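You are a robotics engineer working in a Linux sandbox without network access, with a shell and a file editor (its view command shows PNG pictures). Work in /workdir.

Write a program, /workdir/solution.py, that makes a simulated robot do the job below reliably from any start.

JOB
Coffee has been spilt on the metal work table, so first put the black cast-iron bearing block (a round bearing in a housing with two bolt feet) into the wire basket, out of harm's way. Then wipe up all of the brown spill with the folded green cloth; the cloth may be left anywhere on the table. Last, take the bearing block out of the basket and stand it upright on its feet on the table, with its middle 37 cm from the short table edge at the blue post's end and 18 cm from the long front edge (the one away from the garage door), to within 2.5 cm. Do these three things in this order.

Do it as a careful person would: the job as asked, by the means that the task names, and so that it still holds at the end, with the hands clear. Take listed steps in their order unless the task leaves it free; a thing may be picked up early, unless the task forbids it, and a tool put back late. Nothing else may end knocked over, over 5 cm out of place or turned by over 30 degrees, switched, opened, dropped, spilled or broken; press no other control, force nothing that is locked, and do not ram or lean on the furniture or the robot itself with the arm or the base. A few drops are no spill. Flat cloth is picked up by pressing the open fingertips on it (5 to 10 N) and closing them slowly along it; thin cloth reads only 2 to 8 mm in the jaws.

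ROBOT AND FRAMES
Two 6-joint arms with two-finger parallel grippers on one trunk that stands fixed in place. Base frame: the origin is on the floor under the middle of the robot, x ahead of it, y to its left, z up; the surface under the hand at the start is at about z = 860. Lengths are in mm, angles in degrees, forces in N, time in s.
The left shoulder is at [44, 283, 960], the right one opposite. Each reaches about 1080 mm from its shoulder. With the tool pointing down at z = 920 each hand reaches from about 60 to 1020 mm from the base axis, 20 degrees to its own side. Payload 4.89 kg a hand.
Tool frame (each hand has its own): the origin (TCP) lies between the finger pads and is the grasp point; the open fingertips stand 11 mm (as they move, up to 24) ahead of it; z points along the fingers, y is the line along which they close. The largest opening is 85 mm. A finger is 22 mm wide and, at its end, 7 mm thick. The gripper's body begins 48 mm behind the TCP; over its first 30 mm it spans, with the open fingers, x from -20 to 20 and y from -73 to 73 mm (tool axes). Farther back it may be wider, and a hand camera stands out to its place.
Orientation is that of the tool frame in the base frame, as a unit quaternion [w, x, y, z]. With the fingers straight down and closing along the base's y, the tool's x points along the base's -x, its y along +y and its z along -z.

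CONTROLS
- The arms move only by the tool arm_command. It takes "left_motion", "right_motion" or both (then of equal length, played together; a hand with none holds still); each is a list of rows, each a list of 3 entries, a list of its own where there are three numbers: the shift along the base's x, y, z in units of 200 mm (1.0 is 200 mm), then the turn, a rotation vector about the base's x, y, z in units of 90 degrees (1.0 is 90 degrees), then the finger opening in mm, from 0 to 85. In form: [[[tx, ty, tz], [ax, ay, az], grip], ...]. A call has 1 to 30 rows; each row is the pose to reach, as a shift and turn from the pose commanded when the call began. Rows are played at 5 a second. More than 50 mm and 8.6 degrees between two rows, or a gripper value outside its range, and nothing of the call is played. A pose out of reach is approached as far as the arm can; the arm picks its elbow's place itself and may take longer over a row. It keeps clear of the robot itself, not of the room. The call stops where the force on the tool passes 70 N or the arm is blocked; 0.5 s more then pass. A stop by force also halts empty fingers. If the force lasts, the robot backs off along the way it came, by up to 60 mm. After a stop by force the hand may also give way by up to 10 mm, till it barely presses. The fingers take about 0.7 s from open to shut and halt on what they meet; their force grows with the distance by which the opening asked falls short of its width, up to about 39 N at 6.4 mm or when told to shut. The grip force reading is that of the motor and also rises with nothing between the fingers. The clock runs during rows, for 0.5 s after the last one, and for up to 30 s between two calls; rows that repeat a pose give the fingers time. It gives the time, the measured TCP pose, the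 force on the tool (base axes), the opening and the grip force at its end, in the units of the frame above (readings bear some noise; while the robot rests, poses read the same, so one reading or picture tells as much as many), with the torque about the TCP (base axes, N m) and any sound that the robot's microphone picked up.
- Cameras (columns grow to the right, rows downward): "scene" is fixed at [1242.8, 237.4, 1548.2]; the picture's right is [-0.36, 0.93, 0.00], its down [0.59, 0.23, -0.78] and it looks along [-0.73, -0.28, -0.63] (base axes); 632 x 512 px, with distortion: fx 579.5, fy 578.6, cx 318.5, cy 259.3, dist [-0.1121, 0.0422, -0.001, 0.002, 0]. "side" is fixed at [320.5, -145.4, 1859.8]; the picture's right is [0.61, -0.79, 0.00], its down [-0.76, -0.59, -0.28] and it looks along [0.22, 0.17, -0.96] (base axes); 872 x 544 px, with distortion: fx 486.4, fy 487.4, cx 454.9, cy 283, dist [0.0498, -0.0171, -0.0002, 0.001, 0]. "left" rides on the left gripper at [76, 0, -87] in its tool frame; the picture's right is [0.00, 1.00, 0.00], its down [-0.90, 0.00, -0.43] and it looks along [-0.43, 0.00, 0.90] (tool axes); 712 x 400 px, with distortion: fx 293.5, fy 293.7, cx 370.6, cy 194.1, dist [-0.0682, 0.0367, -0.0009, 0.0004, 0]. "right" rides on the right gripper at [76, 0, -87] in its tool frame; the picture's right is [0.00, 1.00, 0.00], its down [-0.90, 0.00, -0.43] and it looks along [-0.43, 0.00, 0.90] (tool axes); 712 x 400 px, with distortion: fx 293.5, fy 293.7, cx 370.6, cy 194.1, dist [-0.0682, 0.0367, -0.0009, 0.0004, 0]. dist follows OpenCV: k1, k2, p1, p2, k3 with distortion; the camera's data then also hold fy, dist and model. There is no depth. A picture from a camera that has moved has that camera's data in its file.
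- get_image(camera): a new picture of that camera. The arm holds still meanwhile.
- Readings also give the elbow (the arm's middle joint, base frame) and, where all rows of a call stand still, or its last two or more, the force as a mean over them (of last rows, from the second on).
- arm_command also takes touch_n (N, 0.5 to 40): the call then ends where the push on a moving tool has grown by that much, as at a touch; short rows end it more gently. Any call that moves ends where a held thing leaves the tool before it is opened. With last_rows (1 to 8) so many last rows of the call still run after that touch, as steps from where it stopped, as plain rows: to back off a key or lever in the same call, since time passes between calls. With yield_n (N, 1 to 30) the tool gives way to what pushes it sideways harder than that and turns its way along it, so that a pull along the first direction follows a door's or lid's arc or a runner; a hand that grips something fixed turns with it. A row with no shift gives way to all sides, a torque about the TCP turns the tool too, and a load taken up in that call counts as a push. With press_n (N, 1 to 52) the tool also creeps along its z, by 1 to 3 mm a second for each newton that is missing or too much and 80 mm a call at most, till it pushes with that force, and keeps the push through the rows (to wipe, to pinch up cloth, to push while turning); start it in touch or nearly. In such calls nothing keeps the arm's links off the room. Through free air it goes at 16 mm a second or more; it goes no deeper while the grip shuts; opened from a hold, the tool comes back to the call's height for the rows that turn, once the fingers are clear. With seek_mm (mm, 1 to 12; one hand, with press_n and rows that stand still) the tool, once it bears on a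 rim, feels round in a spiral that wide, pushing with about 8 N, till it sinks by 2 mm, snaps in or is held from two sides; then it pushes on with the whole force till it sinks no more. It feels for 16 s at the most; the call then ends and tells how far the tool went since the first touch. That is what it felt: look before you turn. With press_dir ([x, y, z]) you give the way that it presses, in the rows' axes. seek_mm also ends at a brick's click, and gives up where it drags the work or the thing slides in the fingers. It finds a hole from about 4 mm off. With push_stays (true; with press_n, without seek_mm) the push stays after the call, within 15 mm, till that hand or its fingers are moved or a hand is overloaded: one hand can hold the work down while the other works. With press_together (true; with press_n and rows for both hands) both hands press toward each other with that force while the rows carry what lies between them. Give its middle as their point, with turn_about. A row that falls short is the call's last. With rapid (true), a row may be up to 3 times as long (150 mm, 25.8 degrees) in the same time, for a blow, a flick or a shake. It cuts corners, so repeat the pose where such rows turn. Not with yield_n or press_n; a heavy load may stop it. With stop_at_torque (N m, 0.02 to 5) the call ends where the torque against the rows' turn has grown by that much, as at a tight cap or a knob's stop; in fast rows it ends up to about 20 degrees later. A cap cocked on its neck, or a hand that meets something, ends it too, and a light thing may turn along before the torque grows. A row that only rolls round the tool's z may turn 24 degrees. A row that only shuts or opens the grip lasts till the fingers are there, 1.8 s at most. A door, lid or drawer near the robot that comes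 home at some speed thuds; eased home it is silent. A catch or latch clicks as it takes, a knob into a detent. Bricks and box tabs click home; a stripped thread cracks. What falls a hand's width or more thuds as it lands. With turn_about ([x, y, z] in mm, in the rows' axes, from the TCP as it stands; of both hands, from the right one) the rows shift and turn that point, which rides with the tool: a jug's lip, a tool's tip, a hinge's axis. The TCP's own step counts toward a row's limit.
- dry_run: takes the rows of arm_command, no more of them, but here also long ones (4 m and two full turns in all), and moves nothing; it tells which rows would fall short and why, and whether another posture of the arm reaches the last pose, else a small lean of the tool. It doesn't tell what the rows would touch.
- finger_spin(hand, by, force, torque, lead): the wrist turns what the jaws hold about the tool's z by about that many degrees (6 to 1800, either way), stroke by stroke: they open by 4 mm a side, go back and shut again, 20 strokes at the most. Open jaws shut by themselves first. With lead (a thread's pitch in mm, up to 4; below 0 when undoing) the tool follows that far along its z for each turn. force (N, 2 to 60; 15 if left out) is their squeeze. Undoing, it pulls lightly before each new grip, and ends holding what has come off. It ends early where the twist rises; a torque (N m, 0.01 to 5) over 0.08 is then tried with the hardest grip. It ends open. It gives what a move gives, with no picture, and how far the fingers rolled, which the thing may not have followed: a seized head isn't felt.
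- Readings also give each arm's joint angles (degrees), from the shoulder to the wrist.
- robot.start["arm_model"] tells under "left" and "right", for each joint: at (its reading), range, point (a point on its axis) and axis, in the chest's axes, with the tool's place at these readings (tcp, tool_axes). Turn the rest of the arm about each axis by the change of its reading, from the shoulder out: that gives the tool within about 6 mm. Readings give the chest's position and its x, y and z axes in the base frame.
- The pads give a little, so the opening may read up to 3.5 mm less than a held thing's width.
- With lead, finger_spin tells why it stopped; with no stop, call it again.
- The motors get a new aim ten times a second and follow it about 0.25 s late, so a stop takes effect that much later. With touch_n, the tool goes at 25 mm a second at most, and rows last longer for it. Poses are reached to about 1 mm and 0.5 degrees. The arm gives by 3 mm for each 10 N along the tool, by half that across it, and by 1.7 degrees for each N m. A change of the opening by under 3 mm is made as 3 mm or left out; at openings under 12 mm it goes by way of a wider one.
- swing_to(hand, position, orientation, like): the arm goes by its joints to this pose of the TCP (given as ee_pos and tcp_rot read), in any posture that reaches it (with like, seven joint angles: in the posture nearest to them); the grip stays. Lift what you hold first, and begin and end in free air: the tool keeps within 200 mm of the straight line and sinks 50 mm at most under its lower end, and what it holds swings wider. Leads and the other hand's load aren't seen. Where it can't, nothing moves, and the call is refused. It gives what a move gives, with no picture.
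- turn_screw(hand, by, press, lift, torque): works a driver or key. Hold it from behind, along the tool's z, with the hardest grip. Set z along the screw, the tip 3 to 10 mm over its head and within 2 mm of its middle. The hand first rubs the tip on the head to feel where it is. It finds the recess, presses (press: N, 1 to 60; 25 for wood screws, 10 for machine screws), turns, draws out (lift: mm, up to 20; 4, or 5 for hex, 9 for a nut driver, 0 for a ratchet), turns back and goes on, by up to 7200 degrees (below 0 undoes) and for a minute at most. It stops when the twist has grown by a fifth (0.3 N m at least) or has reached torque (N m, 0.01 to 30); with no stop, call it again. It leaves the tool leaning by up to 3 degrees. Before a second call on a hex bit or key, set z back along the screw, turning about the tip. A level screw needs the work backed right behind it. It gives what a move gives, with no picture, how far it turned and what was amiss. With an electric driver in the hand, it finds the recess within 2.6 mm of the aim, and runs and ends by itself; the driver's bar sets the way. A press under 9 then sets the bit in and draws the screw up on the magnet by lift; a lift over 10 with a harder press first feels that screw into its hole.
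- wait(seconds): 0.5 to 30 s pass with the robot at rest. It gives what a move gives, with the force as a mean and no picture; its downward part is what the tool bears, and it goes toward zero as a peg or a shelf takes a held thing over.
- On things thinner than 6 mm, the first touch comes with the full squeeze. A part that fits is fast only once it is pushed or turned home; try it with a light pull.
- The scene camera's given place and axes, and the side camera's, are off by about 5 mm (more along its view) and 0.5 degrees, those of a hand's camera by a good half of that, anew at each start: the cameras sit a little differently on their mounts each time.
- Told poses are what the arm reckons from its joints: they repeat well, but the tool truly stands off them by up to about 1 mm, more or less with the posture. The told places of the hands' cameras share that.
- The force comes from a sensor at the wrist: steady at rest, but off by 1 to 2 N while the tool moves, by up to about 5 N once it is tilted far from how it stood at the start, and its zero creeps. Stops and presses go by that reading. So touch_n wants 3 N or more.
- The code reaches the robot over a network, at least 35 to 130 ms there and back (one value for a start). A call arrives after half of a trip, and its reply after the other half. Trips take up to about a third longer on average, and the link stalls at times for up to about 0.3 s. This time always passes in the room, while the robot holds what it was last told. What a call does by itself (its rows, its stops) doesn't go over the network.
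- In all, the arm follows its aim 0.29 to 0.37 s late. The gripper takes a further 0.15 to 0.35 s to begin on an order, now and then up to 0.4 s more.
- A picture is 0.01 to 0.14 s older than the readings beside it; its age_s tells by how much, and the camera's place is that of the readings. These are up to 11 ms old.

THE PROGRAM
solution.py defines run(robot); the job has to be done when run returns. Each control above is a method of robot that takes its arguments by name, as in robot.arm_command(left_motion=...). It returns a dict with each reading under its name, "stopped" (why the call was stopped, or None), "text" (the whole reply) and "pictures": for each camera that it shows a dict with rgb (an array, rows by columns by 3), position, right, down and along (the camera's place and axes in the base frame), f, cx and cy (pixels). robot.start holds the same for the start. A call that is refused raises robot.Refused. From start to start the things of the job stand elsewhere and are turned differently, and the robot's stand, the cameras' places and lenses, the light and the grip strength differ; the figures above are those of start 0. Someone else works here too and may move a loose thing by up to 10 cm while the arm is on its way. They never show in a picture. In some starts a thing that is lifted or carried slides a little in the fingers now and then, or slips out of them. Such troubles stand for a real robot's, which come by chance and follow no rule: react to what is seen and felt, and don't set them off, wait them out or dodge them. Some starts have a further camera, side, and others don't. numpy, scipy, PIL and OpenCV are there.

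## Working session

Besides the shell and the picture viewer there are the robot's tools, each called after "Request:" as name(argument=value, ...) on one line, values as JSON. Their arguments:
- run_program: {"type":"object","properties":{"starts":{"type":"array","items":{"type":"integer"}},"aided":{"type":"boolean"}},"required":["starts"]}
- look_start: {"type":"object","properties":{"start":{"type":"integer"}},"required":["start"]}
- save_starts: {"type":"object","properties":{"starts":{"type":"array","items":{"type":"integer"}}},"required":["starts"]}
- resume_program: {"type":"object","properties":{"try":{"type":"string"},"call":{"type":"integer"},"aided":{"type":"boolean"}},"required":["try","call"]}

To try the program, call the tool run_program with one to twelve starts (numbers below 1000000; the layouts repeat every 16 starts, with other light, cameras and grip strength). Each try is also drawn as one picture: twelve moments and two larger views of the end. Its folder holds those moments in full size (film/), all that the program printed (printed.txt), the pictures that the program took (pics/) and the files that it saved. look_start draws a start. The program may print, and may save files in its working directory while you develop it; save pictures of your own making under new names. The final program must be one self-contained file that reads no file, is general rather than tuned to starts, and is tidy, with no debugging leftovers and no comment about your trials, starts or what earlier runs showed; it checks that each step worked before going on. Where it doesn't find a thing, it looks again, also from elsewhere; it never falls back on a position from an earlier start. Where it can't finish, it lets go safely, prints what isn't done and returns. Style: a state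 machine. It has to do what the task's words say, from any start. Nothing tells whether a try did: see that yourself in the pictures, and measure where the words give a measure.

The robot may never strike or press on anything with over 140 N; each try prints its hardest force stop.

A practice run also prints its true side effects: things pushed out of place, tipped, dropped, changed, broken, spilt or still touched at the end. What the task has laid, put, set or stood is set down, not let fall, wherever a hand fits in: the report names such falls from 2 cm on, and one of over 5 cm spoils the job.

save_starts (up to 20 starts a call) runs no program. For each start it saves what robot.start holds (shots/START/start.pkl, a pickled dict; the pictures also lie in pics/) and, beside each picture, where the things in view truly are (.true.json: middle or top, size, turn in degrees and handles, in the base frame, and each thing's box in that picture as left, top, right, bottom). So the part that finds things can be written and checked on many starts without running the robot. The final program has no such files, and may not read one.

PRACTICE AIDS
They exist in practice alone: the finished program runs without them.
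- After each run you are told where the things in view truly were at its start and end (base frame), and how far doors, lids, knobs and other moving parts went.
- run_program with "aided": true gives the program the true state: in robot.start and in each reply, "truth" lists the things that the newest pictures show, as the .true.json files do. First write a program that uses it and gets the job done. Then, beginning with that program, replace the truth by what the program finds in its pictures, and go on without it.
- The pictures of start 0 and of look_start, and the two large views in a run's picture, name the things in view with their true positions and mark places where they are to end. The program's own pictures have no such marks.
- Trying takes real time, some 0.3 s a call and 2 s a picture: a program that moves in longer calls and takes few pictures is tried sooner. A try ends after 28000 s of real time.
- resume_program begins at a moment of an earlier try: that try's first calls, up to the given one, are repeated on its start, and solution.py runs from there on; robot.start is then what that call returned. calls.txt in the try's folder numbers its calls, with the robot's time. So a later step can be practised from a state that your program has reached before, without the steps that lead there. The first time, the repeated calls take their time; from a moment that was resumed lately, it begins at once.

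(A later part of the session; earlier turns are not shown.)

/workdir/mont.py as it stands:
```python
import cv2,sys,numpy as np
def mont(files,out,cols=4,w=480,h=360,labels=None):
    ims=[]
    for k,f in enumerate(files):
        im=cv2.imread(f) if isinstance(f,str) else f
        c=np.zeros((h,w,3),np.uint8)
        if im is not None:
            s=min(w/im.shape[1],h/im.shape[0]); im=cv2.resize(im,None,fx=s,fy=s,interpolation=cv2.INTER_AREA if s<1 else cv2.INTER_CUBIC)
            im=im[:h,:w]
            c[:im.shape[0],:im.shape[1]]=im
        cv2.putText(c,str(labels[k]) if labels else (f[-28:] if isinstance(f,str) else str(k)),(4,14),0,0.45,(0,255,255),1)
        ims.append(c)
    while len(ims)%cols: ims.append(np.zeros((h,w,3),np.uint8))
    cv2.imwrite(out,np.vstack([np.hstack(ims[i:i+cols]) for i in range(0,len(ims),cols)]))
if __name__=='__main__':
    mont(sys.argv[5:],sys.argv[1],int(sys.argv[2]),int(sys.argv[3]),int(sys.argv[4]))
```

View /workdir/v/scene.png

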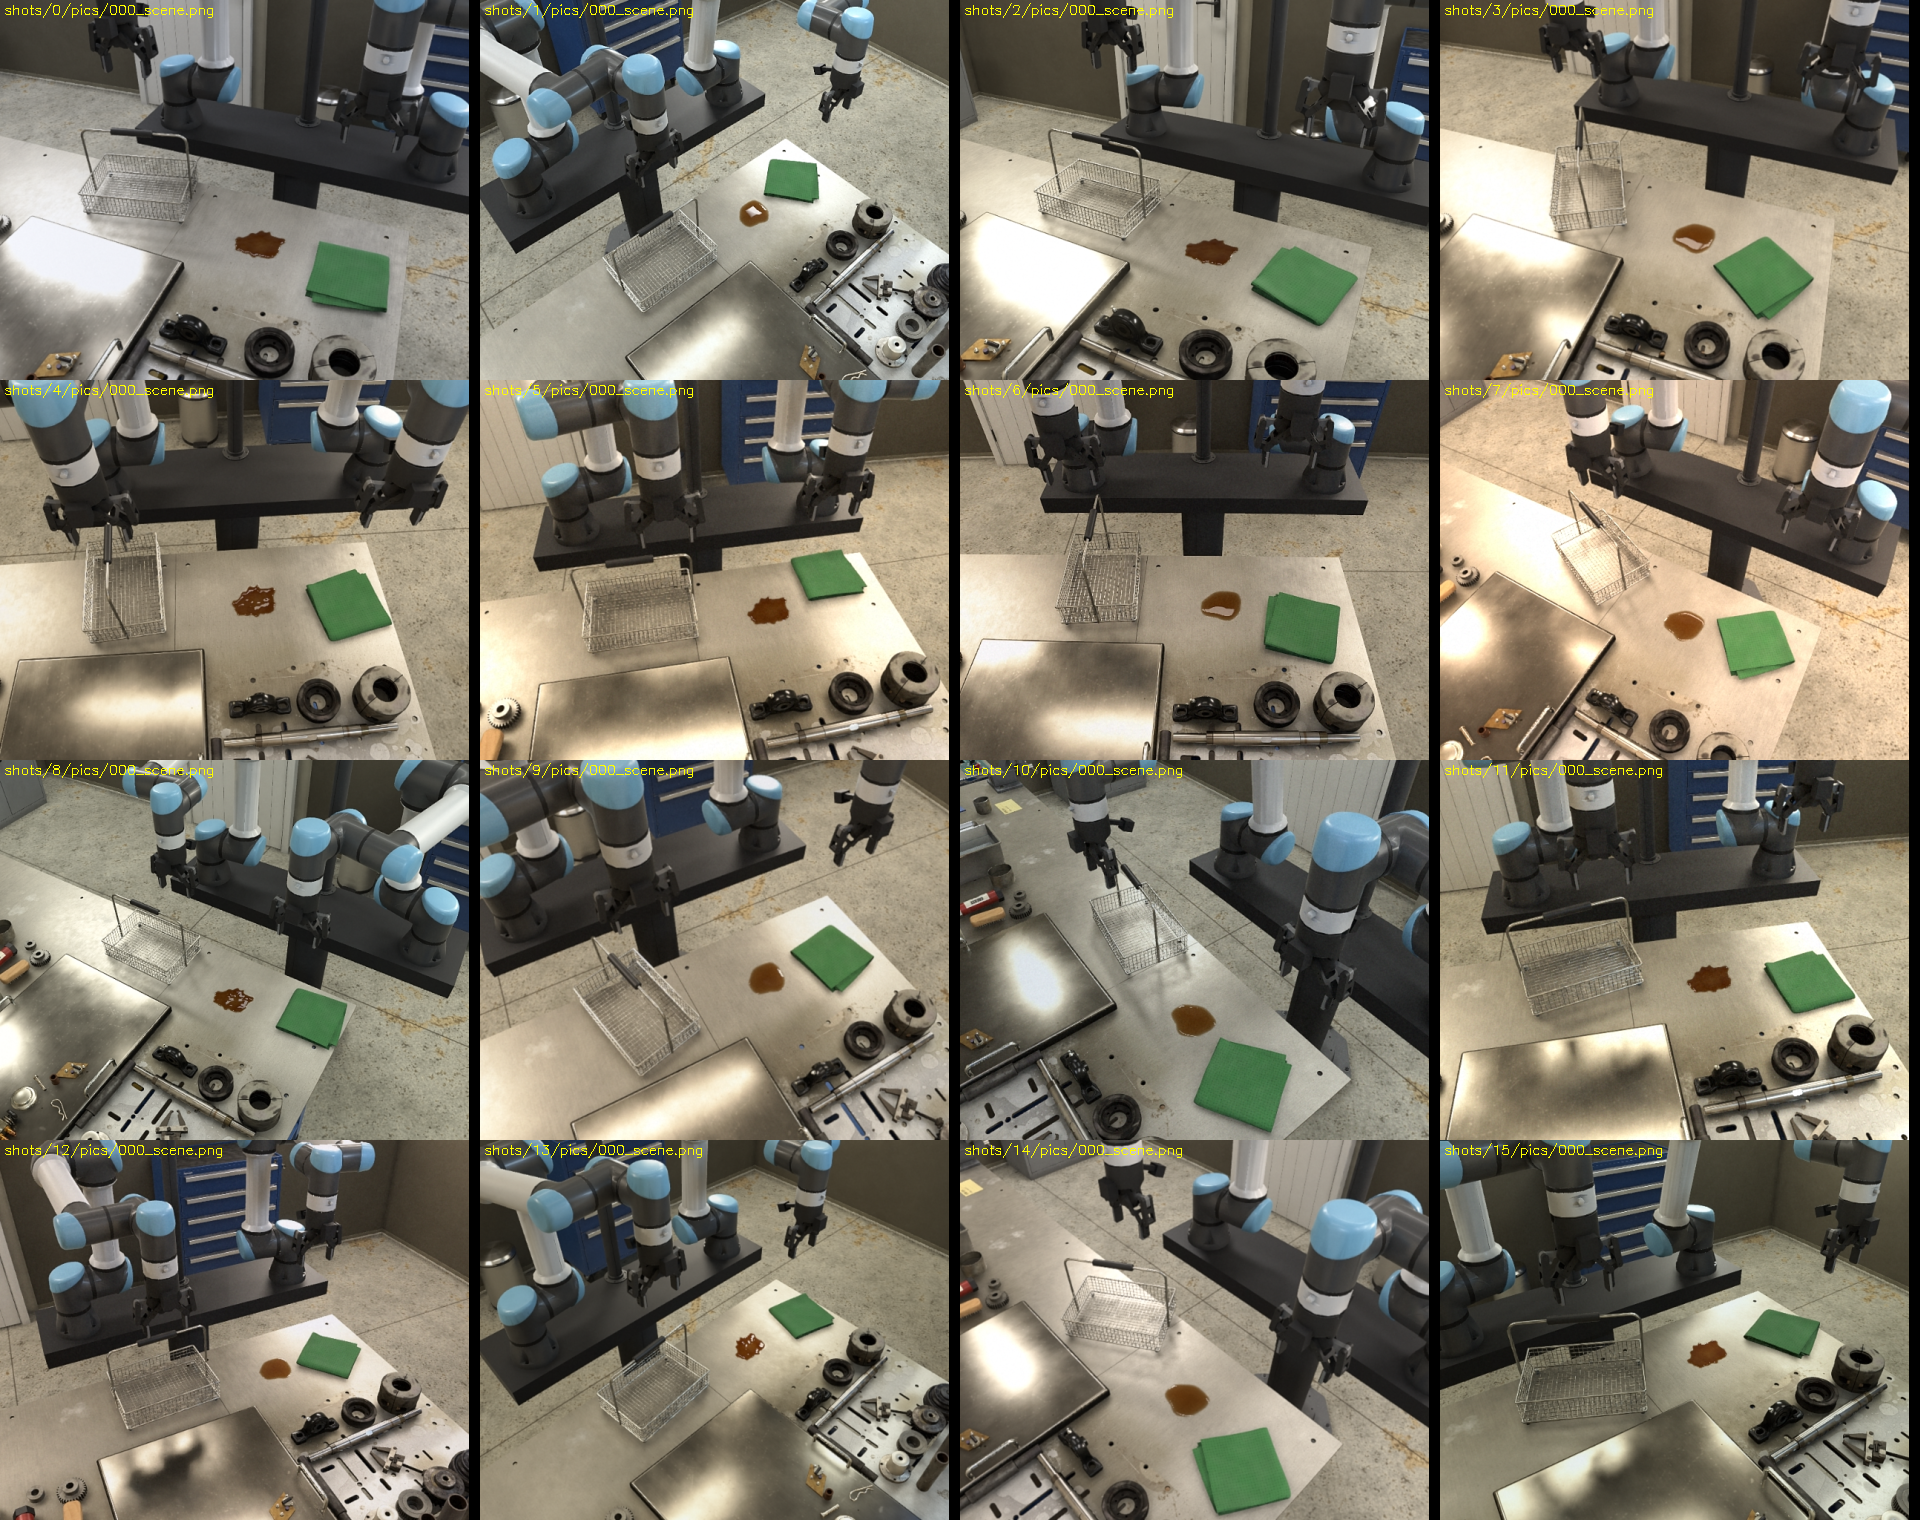

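View /workdir/v/left.png

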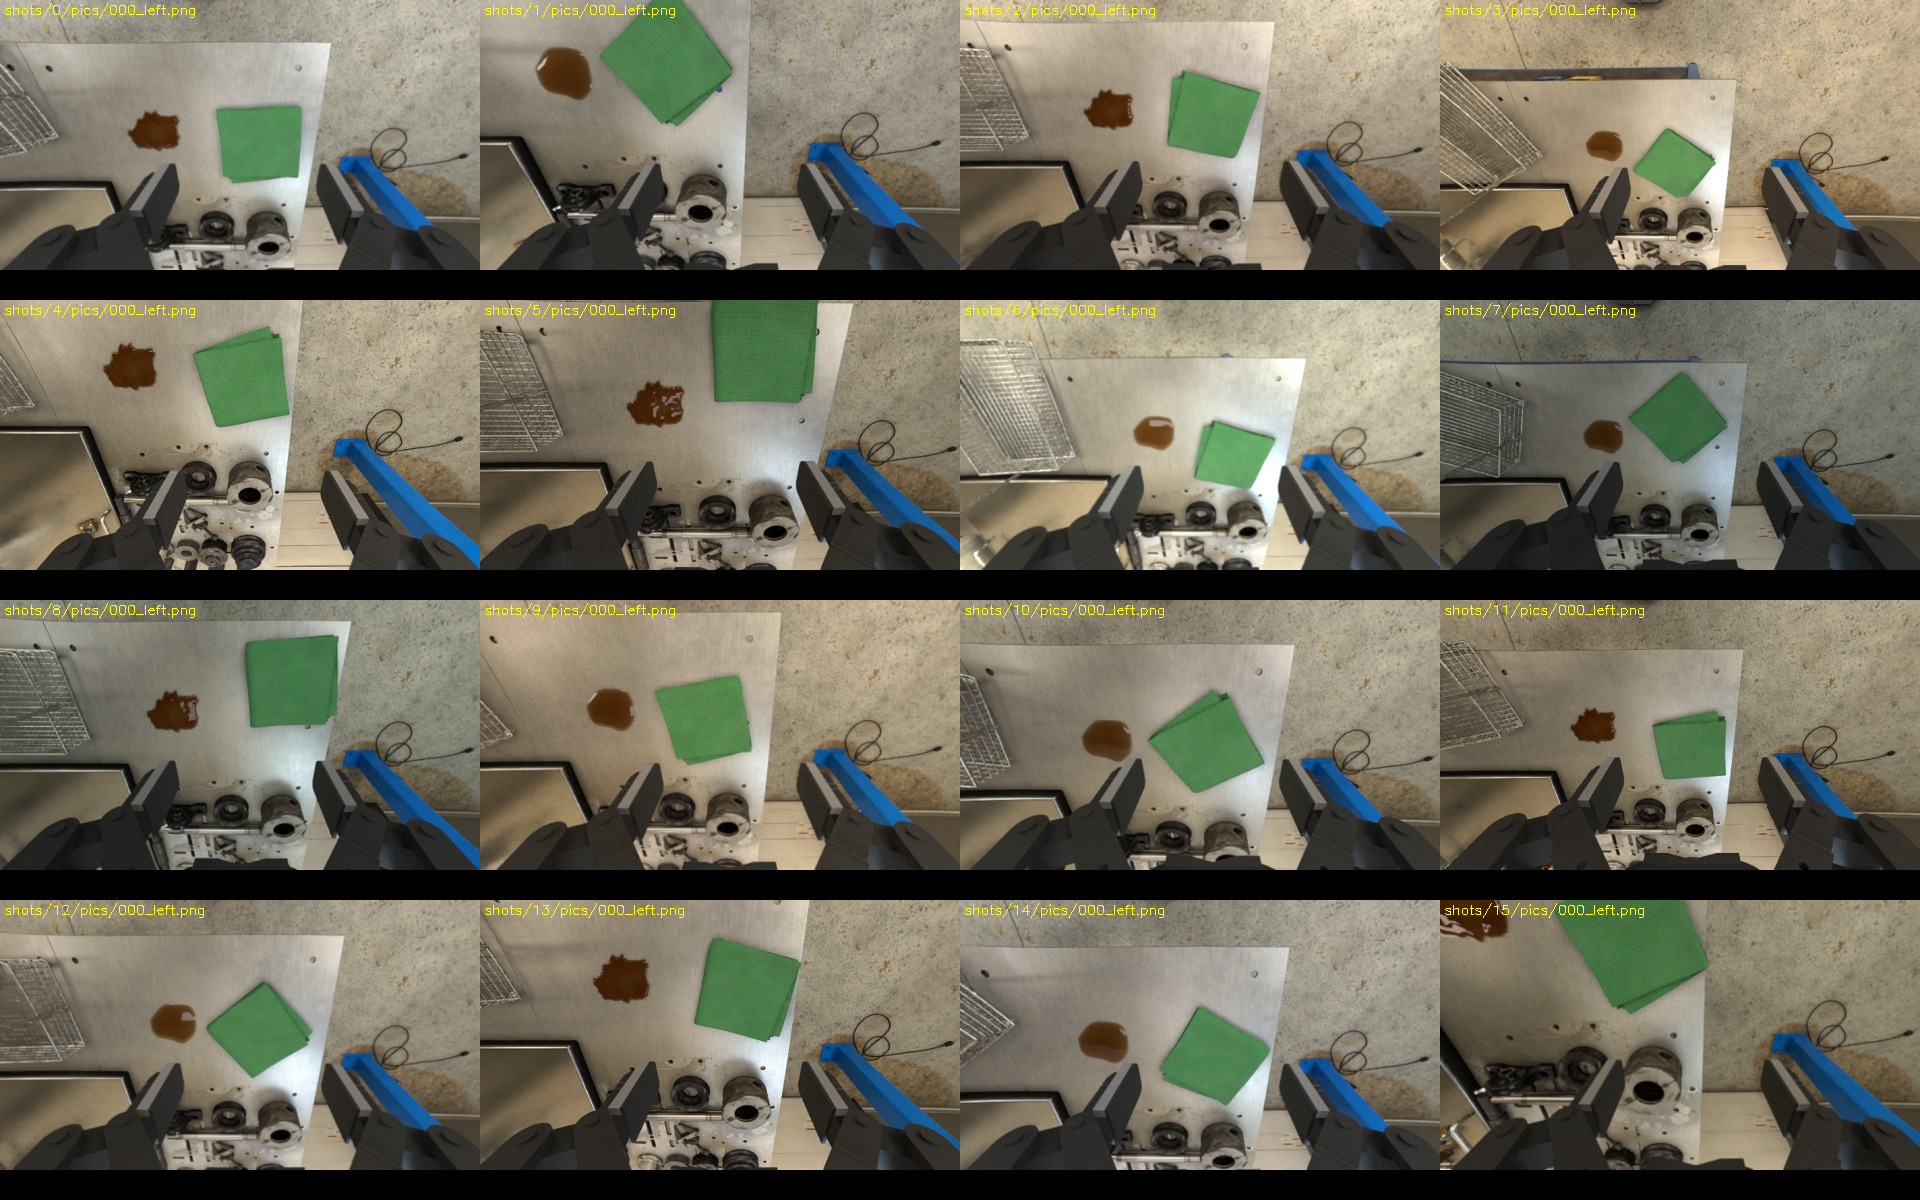

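```bash
cd /workdir; cat > devlib.py <<'E'
import numpy as np, cv2, pickle, time
from scipy.spatial.transform import Rotation as Rot

def qR(q): return Rot.from_quat([q[1],q[2],q[3],q[0]]).as_matrix()
def Rq(R):
    q=Rot.from_matrix(R).as_quat(); return [float(q[3]),float(q[0]),float(q[1]),float(q[2])]
DOWN=np.diag([-1.,1,-1])
def tool(yaw=0,tilt=0,roll=0):
    return Rot.from_euler('z',yaw,degrees=True).as_matrix()@Rot.from_euler('y',-tilt,degrees=True).as_matrix()@Rot.from_euler('x',roll,degrees=True).as_matrix()@DOWN
class Dev:
    def __init__(s,robot):
        s.r=robot; s.last=robot.start; s.grip={h:(85. if robot.start[h+'_grip_force']<3 else 0.) for h in('left','right')}; s.n=0
    def pose(s,h): return np.array(s.last[h+'_ee_pos'],float),qR(s.last[h+'_tcp_rot'])
    def show(s,h,tag=''):
        l=s.last
        print(tag,'t',l['clock'],h,l[h+'_ee_pos'],l[h+'_tcp_rot'],'F',l[h+'_contact_force'],'T',l[h+'_ft_torque'],'w',l[h+'_gripper_width'],l[h+'_grip_force'],'stop',l['stopped'],list(l.get('pictures',{})))
    def cmd(s,h,rows,**k):
        s.last=s.r.arm_command(**{h+'_motion':rows},**k); return s.last
    def move(s,h,p=None,R=None,grip=None,step=45,astep=8,hold=0,**k):
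        p0,R0=s.pose(h)
        p=p0 if p is None else np.array(p,float); R=R0 if R is None else R
        if grip is not None: s.grip[h]=grip
        while True:
            p0,R0=s.pose(h)
            d=p-p0; rv=Rot.from_matrix(R@R0.T).as_rotvec(degrees=True)
            n=int(max(1,np.ceil(np.linalg.norm(d)/step),np.ceil(np.linalg.norm(rv)/astep)))
            m=min(n,30-hold)
            rows=[[list(d*(i+1)/n/200),list(rv*(i+1)/n/90),s.grip[h]] for i in range(m)]
            rows+=[rows[-1]]*hold
            s.cmd(h,rows,**k)
            if m==n or s.last['stopped']: break
        return s.last
    def pic(s,c,tag=''):
        r=s.r.get_image(camera=c); s.n+=1
        pickle.dump(r,open(f'p{s.n:02d}_{c}_{tag}.pkl','wb'))
        return r['pictures'][c]
    def look(s,h,target,dist,yaw,pitch):
        # camera looks at target; pitch: degrees of the view from straight down toward the yaw direction
        R=tool(yaw,pitch-25.5)
        along=R@np.array([-0.43,0,0.903]); cam=np.array(target,float)-dist*along
        return s.move(h,cam-R@np.array([76,0,-87.]),R)
E
cat > x1.py <<'E'
def run(robot):
    d=Dev(robot)
    print([a for a in dir(robot) if not a.startswith('_')])
    d.move('left',[500,330,1150]); d.show('left'); print(d.last['text']); print(d.last.keys())
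    B=[873,13,893]
    d.move('right',[600,-100,1200])
    for dist,yaw,pitch in [(300,0,30),(220,0,40),(200,0,55),(200,0,70),(200,35,55),(220,60,50)]:
        d.look('right',B,dist,yaw,pitch); d.show('right',f'look {dist} {yaw} {pitch}'); d.pic('right',f'b{yaw}_{pitch}')
    d.move('right',[700,-60,1200],tool(0,0))
    d.move('right',[550,-279,1220],tool(0,0))
    K=[549,-279,930]
    for dist,yaw,pitch in [(380,0,0),(380,13,25),(380,13,45),(380,60,40),(380,103,40)]:
        d.look('right',K,dist,yaw,pitch); d.show('right',f'look {dist} {yaw} {pitch}'); d.pic('right',f'k{yaw}_{pitch}')
    d.move('right',[550,-279,1220],tool(0,0))
    d.move('right',[600,-40,1150],tool(0,0))
    d.look('left',[580,-40,1230],330,-90,85); d.show('left'); d.pic('left','grip'); d.pic('scene')
    d.move('right',None,None,grip=60,hold=4);d.pic('scene')
    d.move('right',None,tool(-90,0)); d.pic('left','grip2')
    print(robot.dry_run(right_motion=[[[2.0,0.5,-1.0],[0,0,0],60]])['text'])
E
cat devlib.py x1.py > solution.py
```

```text
(no output)
```

Request:
run_program(starts=[0], aided=true)

```text
start 0: the program ran to its end; ended at 45 s after 36 calls; force stops 0; side effects: folded cloth was laid on the spill, not wiped over it; picture: runs/002_start0/film.png
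truly, at the start (base frame, mm): black pillow block bearing middle [873.0, 13.0, 893.0], turned -90.0 degrees; wire parts basket top [549.0, -279.0, 874.0], turned -167.0 degrees; folded cleaning cloth middle [631.0, 254.0, 870.0], turned 94.0 degrees; table front strip top [575.0, -420.0, 860.0], turned -90.0 degrees; wire parts basket middle [549.0, -279.0, 960.0], turned -167.0 degrees; split coupling cover middle [860.0, 276.0, 892.0], turned -90.0 degrees; dark v-belt sheave middle [855.0, 152.0, 872.0], turned -90.0 degrees
truly, at the end (base frame, mm): black pillow block bearing middle [873.0, 13.0, 893.0], turned -90.0 degrees; wire parts basket top [549.0, -279.0, 874.0], turned -167.0 degrees; folded cleaning cloth middle [631.0, 254.0, 870.0], turned 94.0 degrees; table front strip top [575.0, -420.0, 860.0], turned -90.0 degrees; wire parts basket middle [549.0, -279.0, 960.0], turned -167.0 degrees; bearing inner ring middle [871.0, 13.0, 892.0], turned to 0.0 degrees (shut 0.0, open 360.0); dark v-belt sheave middle [855.0, 152.0, 872.0], turned -90.0 degrees
truly, parts that move: bearing inner ring turns from 0 (shut) to 360 (open) degrees: 0 at the start, 0 to 0 on the way, 0 at the end; long puller jaw turns from -4 (shut) to 45 (open) degrees: -0 at the start, -0 to -0 on the way, -0 at the end; short puller jaw turns from -4 (shut) to 45 (open) degrees: -0 at the start, -0 to -0 on the way, -0 at the end; puller forcing screw turns from 0 (shut) to 6912 (open) degrees: 1440 at the start, 1440 to 1440 on the way, 1440 at the end
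 allow a turn about the tool's z of: [170.0, -180.0]
chest position: [-0.1, 0.1, 960.0]
chest axes: [[1.0, 0.0001, 0.0], [-0.0001, 1.0, 0.0], [0.0, 0.0, 1.0]]
dict_keys(['stopped', 'text', 'clock', 'left_ee_pos', 'left_tcp_rot', 'left_contact_force', 'left_ft_torque', 'left_gripper_width', 'left_grip_force', 'left_joint angles', 'left_elbow', 'right_ee_pos', 'right_tcp_rot', 'right_contact_force', 'right_ft_torque', 'right_gripper_width', 'right_grip_force', 'right_joint angles', 'right_elbow', "left joints allow a turn about the tool's z of", 'chest position', 'chest axes', 'truth', 'pictures'])
look 300 0 30 t 5.2 right [805.8, 13.1, 1072.7] [0.037, 0.002, 0.999, 0.002] F [0.7, 0.0, 0.0] T [0.02, 0.1, -0.01] w 85.1 0.0 stop None []
look 220 0 40 t 6.6 right [826.7, 12.4, 996.5] [0.126, -0.003, 0.992, -0.002] F [1.0, -0.1, 0.2] T [0.02, 0.12, 0.02] w 85.1 0.1 stop None []
look 200 0 55 t 8.1 right [818.0, 13.1, 969.0] [0.258, 0.001, 0.966, 0.001] F [1.6, -0.5, -0.2] T [0.07, 0.16, 0.05] w 85.1 0.0 stop None []
look 200 0 70 t 9.5 right [801.0, 13.4, 953.6] [0.378, 0.0, 0.926, -0.001] F [2.9, -1.0, -0.3] T [0.11, 0.21, 0.11] w 85.1 0.0 stop None []
look 200 35 55 t 11.5 right [827.0, -18.8, 969.5] [0.243, -0.291, 0.922, 0.078] F [1.0, -0.7, -0.7] T [0.1, 0.06, 0.09] w 85.1 0.1 stop None []
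look 220 60 50 t 13.3 right [842.5, -41.5, 986.3] [0.182, -0.489, 0.847, 0.106] F [0.6, -0.4, -1.3] T [0.09, 0.02, 0.05] w 85.1 0.1 stop None []
look 380 0 0 t 19.8 right [580.7, -278.6, 1199.0] [-0.222, -0.001, 0.975, 0.001] F [-0.6, 0.1, -0.8] T [-0.02, -0.03, 0.0] w 85.1 0.1 stop None []
look 380 13 25 t 21.7 right [466.3, -298.2, 1186.4] [-0.006, -0.113, 0.994, -0.002] F [0.0, -0.3, -0.5] T [0.05, -0.01, -0.01] w 85.1 0.0 stop None []
look 380 13 45 t 23.2 right [385.9, -316.8, 1142.3] [0.169, -0.111, 0.979, 0.019] F [0.9, 0.1, -0.3] T [0.01, 0.09, 0.01] w 85.1 0.1 stop None []
look 380 60 40 t 25.6 right [474.0, -408.2, 1156.2] [0.109, -0.498, 0.858, 0.065] F [-0.1, -0.1, -0.3] T [0.0, -0.04, 0.0] w 85.1 0.0 stop None []
look 380 103 40 t 27.7 right [582.9, -423.5, 1155.7] [-0.079, 0.776, -0.618, -0.097] F [-0.3, -0.3, -1.0] T [0.05, -0.04, 0.0] w 85.1 0.0 stop None []
 t 37.9 left [579.5, 175.2, 1280.7] [0.353, 0.613, 0.614, -0.351] F [-1.1, 0.6, 1.5] T [0.11, -0.07, 0.15] w 85.1 0.2 stop None []
right hand would fall short: row 1 (row 1: joint 3 at its end (1 is at the shoulder); short by 226.0 mm and 0.0 degrees; no clear posture reaches the last pose from here)
```

```bash
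cd /workdir; ls runs/002_start0 runs/002_start0/pics | head -80; head -30 runs/002_start0/printed.txt | cut -c1-300; cat runs/002_start0/calls.txt | cut -c1-200 | head -8; R=runs/002_start0; python3 - <<'E'
import pickle,glob,cv2
from mont import mont
fs=sorted(glob.glob('runs/002_start0/**/p*.pkl',recursive=True))
ims=[list(pickle.load(open(f,'rb'))['pictures'].values())[0]['rgb'][...,::-1].copy() for f in fs]
mont([i[80:330,200:540] for i in ims[:6]],'v/a.png',3,680,500)
mont(ims[6:],'v/b.png',3,712,420)
E
```

```text
runs/002_start0:
calls.txt
film
film.png
p01_right_b0_30.pkl
p02_right_b0_40.pkl
p03_right_b0_55.pkl
p04_right_b0_70.pkl
p05_right_b35_55.pkl
p06_right_b60_50.pkl
p07_right_k0_0.pkl
p08_right_k13_25.pkl
p09_right_k13_45.pkl
p10_right_k60_40.pkl
p11_right_k103_40.pkl
p12_left_grip.pkl
p13_scene_.pkl
p14_scene_.pkl
p15_left_grip2.pkl
pics
printed.txt
solution.py

runs/002_start0/pics:
000_left.json
000_left.png
000_right.json
000_right.png
000_scene.json
000_scene.png
000_side.json
000_side.png
005_right.json
005_right.png
007_right.json
007_right.png
009_right.json
009_right.png
011_right.json
011_right.png
014_right.json
014_right.png
016_right.json
016_right.png
021_right.json
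021_right.png
023_right.json
023_right.png
026_right.json
026_right.png
028_right.json
028_right.png
030_right.json
030_right.png
036_left.json
036_left.png
037_scene.json
037_scene.png
039_scene.json
039_scene.png
041_left.json
041_left.png
['Refused', 'start']
 t 1.4 left [500.2, 329.9, 1149.8] [0.0, 0.0, 1.0, -0.002] F [0.1, -0.3, 0.1] T [0.05, 0.02, -0.01] w 85.1 0.1 stop None []
clock: 1.4
left_ee_pos: [500.2, 329.9, 1149.8]
left_tcp_rot: [0.0, 0.0, 1.0, -0.002]
left_contact_force: [0.1, -0.3, 0.1]
left_ft_torque: [0.05, 0.02, -0.01]
left_gripper_width: 85.1
left_grip_force: 0.1
left_joint angles: [-5.9, -8.6, 0.0, 96.9, 88.3, 89.8, -5.9]
left_elbow: [-2.1, 407.0, 1380.0]
right_ee_pos: [541.6, -270.2, 1202.9]
right_tcp_rot: [0.001, 0.001, 1.0, 0.0]
right_contact_force: [-0.4, 0.1, -0.1]
right_ft_torque: [-0.01, -0.05, 0.01]
right_gripper_width: 85.1
right_grip_force: 0.0
right_joint angles: [1.9, -0.2, 0.0, 81.5, 81.4, 90.0, 2.0]
right_elbow: [58.0, -413.0, 1385.0]
left joints allow a turn about the tool's z of: [170.0, -180.0]
chest position: [-0.1, 0.1, 960.0]
chest axes: [[1.0, 0.0001, 0.0], [-0.0001, 1.0, 0.0], [0.0, 0.0, 1.0]]
dict_keys(['stopped', 'text', 'clock', 'left_ee_pos', 'left_tcp_rot', 'left_contact_force', 'left_ft_torque', 'left_gripper_width', 'left_grip_force', 'left_joint angles', 'left_elbow', 'right_ee_pos', 'right_tcp_rot', 'right_contact_force', 'right_ft_torque', 'right_gripper_width', 'right_grip_forc
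look 300 0 30 t 5.2 right [805.8, 13.1, 1072.7] [0.037, 0.002, 0.999, 0.002] F [0.7, 0.0, 0.0] T [0.02, 0.1, -0.01] w 85.1 0.0 stop None []
look 220 0 40 t 6.6 right [826.7, 12.4, 996.5] [0.126, -0.003, 0.992, -0.002] F [1.0, -0.1, 0.2] T [0.02, 0.12, 0.02] w 85.1 0.1 stop None []
look 200 0 55 t 8.1 right [818.0, 13.1, 969.0] [0.258, 0.001, 0.966, 0.001] F [1.6, -0.5, -0.2] T [0.07, 0.16, 0.05] w 85.1 0.0 stop None []
look 200 0 70 t 9.5 right [801.0, 13.4, 953.6] [0.378, 0.0, 0.926, -0.001] F [2.9, -1.0, -0.3] T [0.11, 0.21, 0.11] w 85.1 0.0 stop None []
look 200 35 55 t 11.5 right [827.0, -18.8, 969.5] [0.243, -0.291, 0.922, 0.078] F [1.0, -0.7, -0.7] T [0.1, 0.06, 0.09] w 85.1 0.1 stop None []
look 220 60 50 t 13.3 right [842.5, -41.5, 986.3] [0.182, -0.489, 0.847, 0.106] F [0.6, -0.4, -1.3] T [0.09, 0.02, 0.05] w 85.1 0.1 stop None []
look 380 0 0 t 19.8 right [580.7, -278.6, 1199.0] [-0.222, -0.001, 0.975, 0.001] F [-0.6, 0.1, -0.8] T [-0.02, -0.03, 0.0] w 85.1 0.1 stop None []
1 1.4 s arm_command
2 3.2 s arm_command
3 5.2 s arm_command
4 5.4 s get_image
5 6.6 s arm_command
6 6.7 s get_image
7 8.1 s arm_command
8 8.2 s get_image
```

View /workdir/v/a.png

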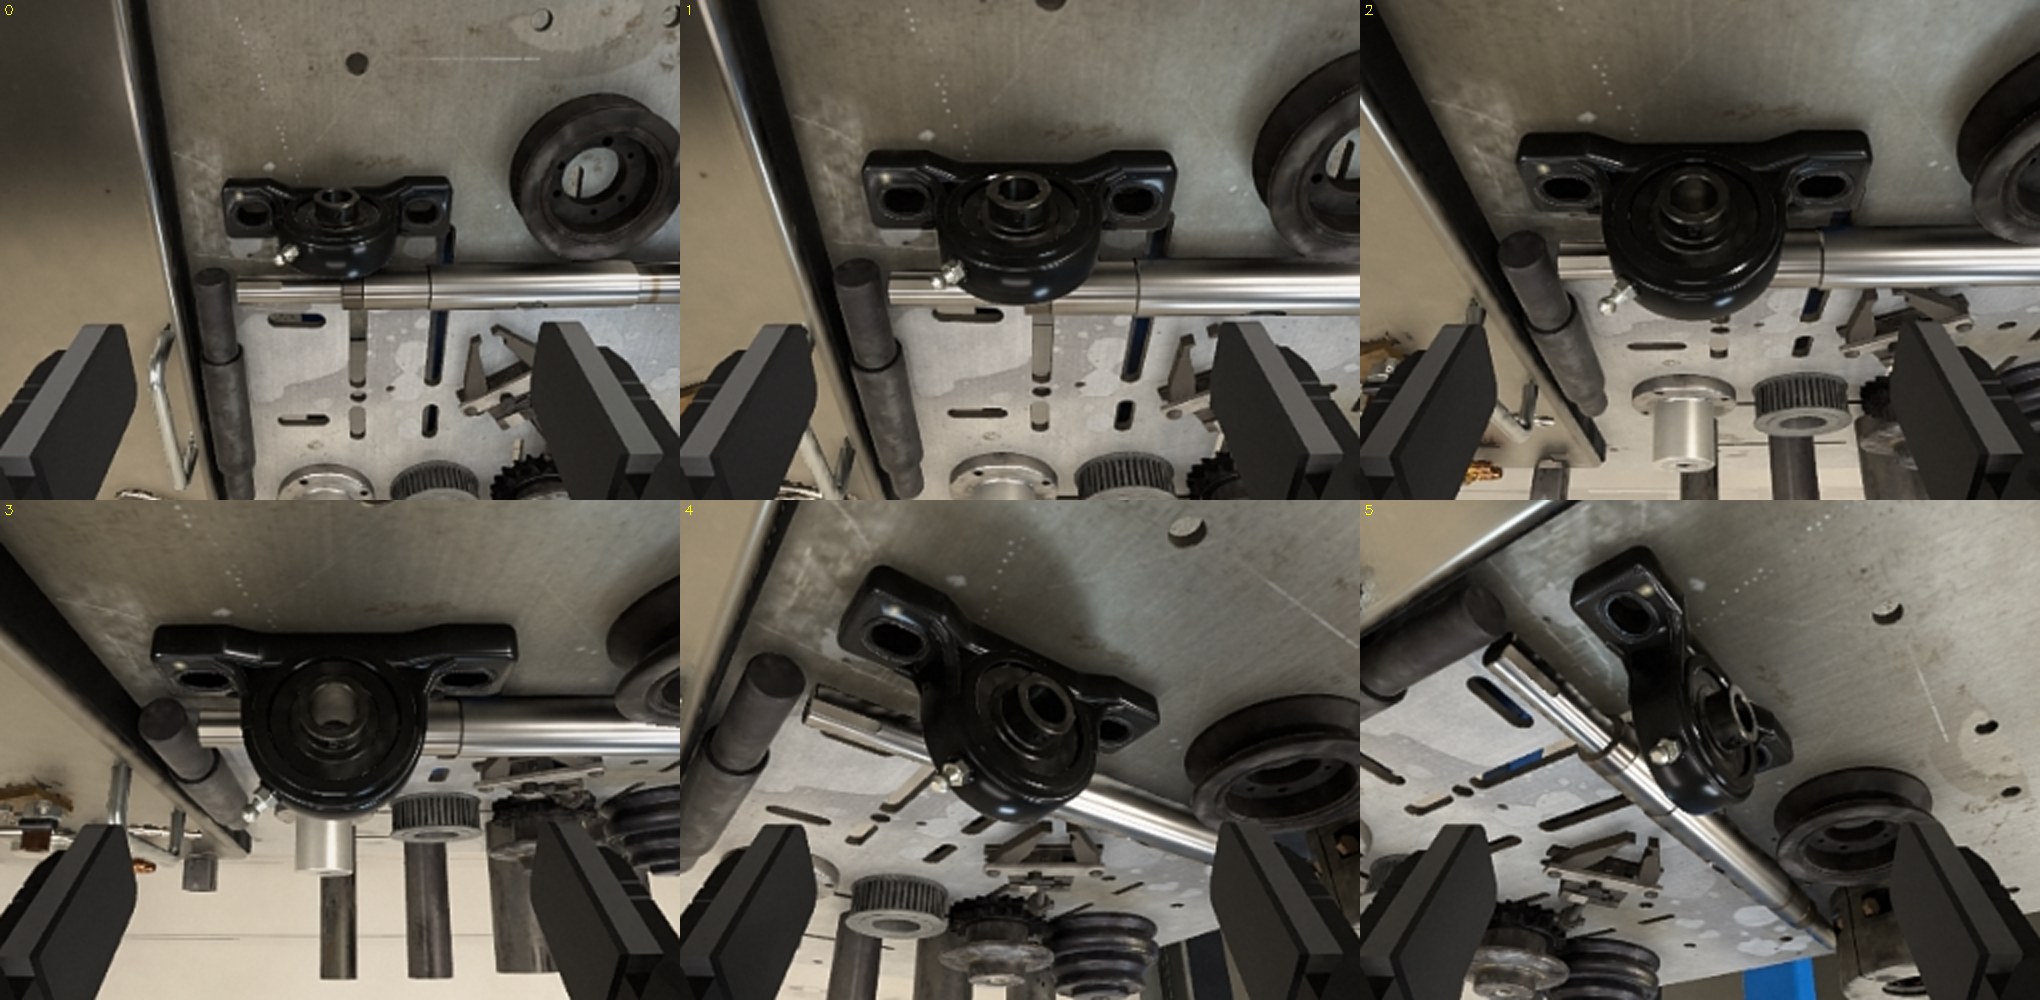

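View /workdir/v/b.png

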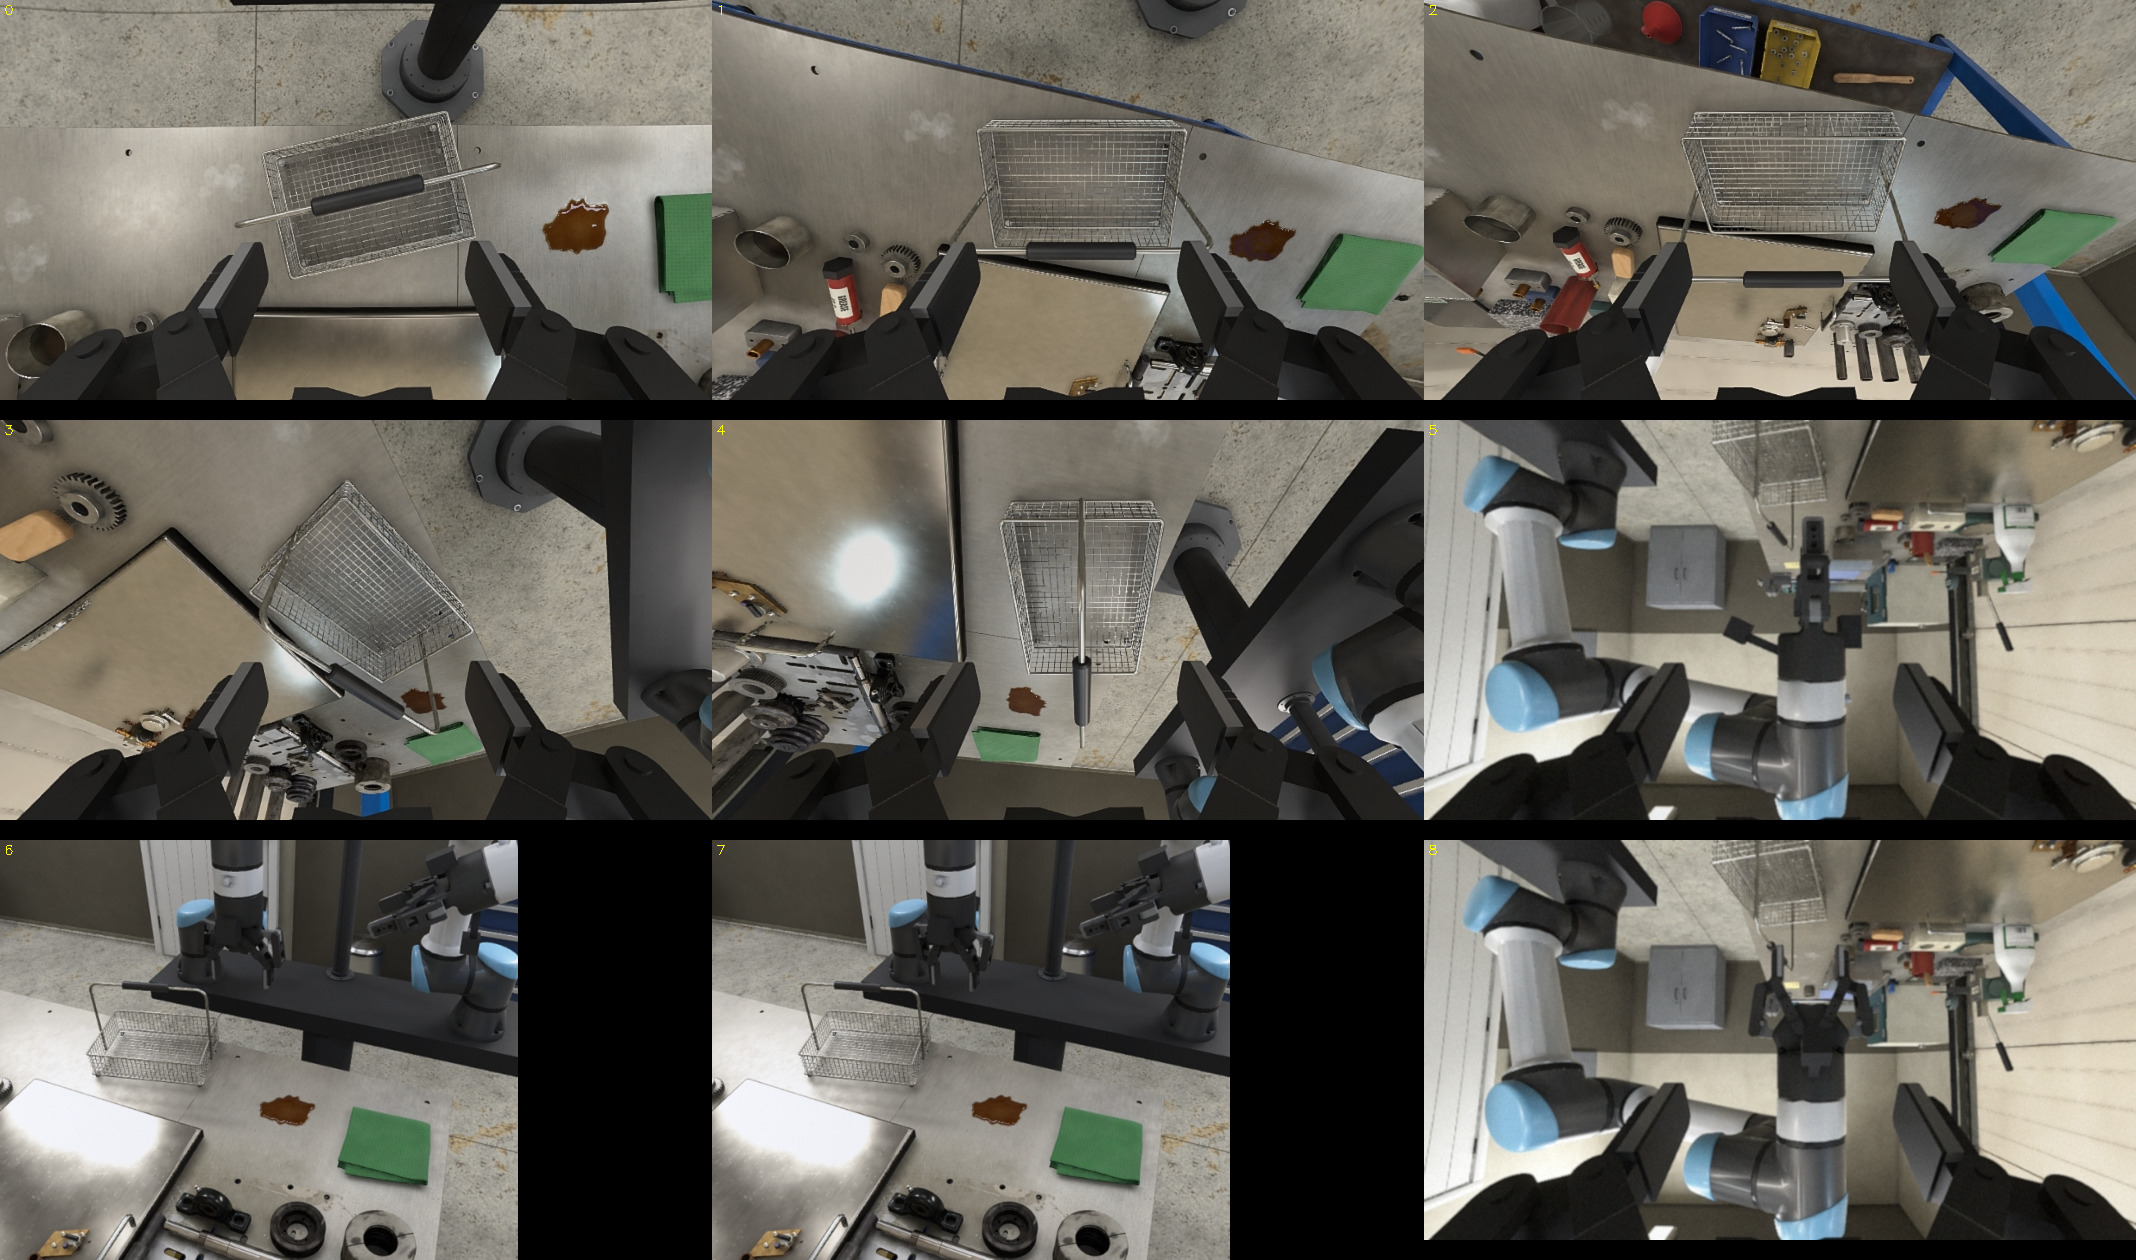

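```bash
cd /workdir; cat > geo.py <<'E'
import numpy as np, cv2, pickle, glob
def load(f):
    r=pickle.load(open(f,'rb')); return list(r['pictures'].values())[0], r
def project(pic,P):
    P=np.asarray(P,float); d=P-pic['position']
    z=d@pic['along']; z=np.where(z>1,z,np.nan); x=d@pic['right']/z; y=d@pic['down']/z
    k1,k2,p1,p2,k3=pic.get('dist',np.zeros(5)); r2=x*x+y*y; k=1+r2*(k1+r2*(k2+r2*k3))
    xd=x*k+2*p1*x*y+p2*(r2+2*x*x); yd=y*k+p1*(r2+2*y*y)+2*p2*x*y
    return np.stack([xd*pic['f']+pic['cx'],yd*pic.get('fy',pic['f'])+pic['cy']],-1)
def plane(pic,o,u,v,ur,vr,res=0.25,grid=10,gam=0.6):
    U,V=np.meshgrid(np.arange(ur[0],ur[1],res),np.arange(vr[1],vr[0],-res))
    P=np.array(o,float)+U[...,None]*np.array(u,float)+V[...,None]*np.array(v,float)
    q=np.nan_to_num(project(pic,P),nan=-9).astype(np.float32)
    im=cv2.remap(pic['rgb'],q[...,0],q[...,1],cv2.INTER_CUBIC)[...,::-1]
    im=(255*(im/255.)**gam).astype(np.uint8).copy()
    if grid:
        for a in range(int(np.ceil(ur[0]/grid))*grid,int(ur[1]),grid):
            for b in range(int(np.ceil(vr[0]/grid))*grid,int(vr[1]),grid):
                c=(int((a-ur[0])/res),int((vr[1]-b)/res))
                cv2.circle(im,c,2 if (a%(5*grid)==0 and b%(5*grid)==0) else 1,(0,0,255) if a==0 or b==0 else (0,255,0),-1)
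    return im
E
python3 - <<'E'
from geo import *
from mont import mont
fs=sorted(glob.glob('runs/002_start0/p*.pkl'))
P=[load(f)[0] for f in fs]
ims=[plane(P[3],[873-10,13,860],[0,-1,0],[0,0,1],(-80,80),(-20,90)),
plane(P[3],[873,13,860],[0,-1,0],[0,0,1],(-80,80),(-20,90)),
plane(P[0],[873,13,873],[0,-1,0],[1,0,0],(-80,80),(-50,60)),
plane(P[12-1],[600,-40,1150],[1,0,0],[0,0,1],(-120,120),(-30,250),res=0.6),
plane(P[15-1],[600,-40,1150],[1,0,0],[0,0,1],(-120,120),(-30,250),res=0.6),
plane(P[5],[873,13,892],[0,-1,0],[1,0,0],(-80,80),(-50,60)),
]
mont(ims,'v/a.png',3,640,470)
a=np.radians(13); u=[np.cos(a),np.sin(a),0]; v=[-np.sin(a),np.cos(a),0]
ims=[plane(P[k],[549,-279,z],v,u,(-160,160),(-110,110),res=0.5,gam=1) for z in (874,930) for k in (6,8,10)]
ims+=[plane(P[8],[549,-279,860],v,[0,0,1],(-160,160),(-10,210),res=0.5,gam=1),plane(P[9],[549,-279,860],v,[0,0,1],(-160,160),(-10,210),res=0.5,gam=1),plane(P[6],[549,-279,1052],v,u,(-160,160),(-110,110),res=0.5,gam=1)]
mont(ims,'v/b.png',3,640,440)
E
```

```text
(no output)
```

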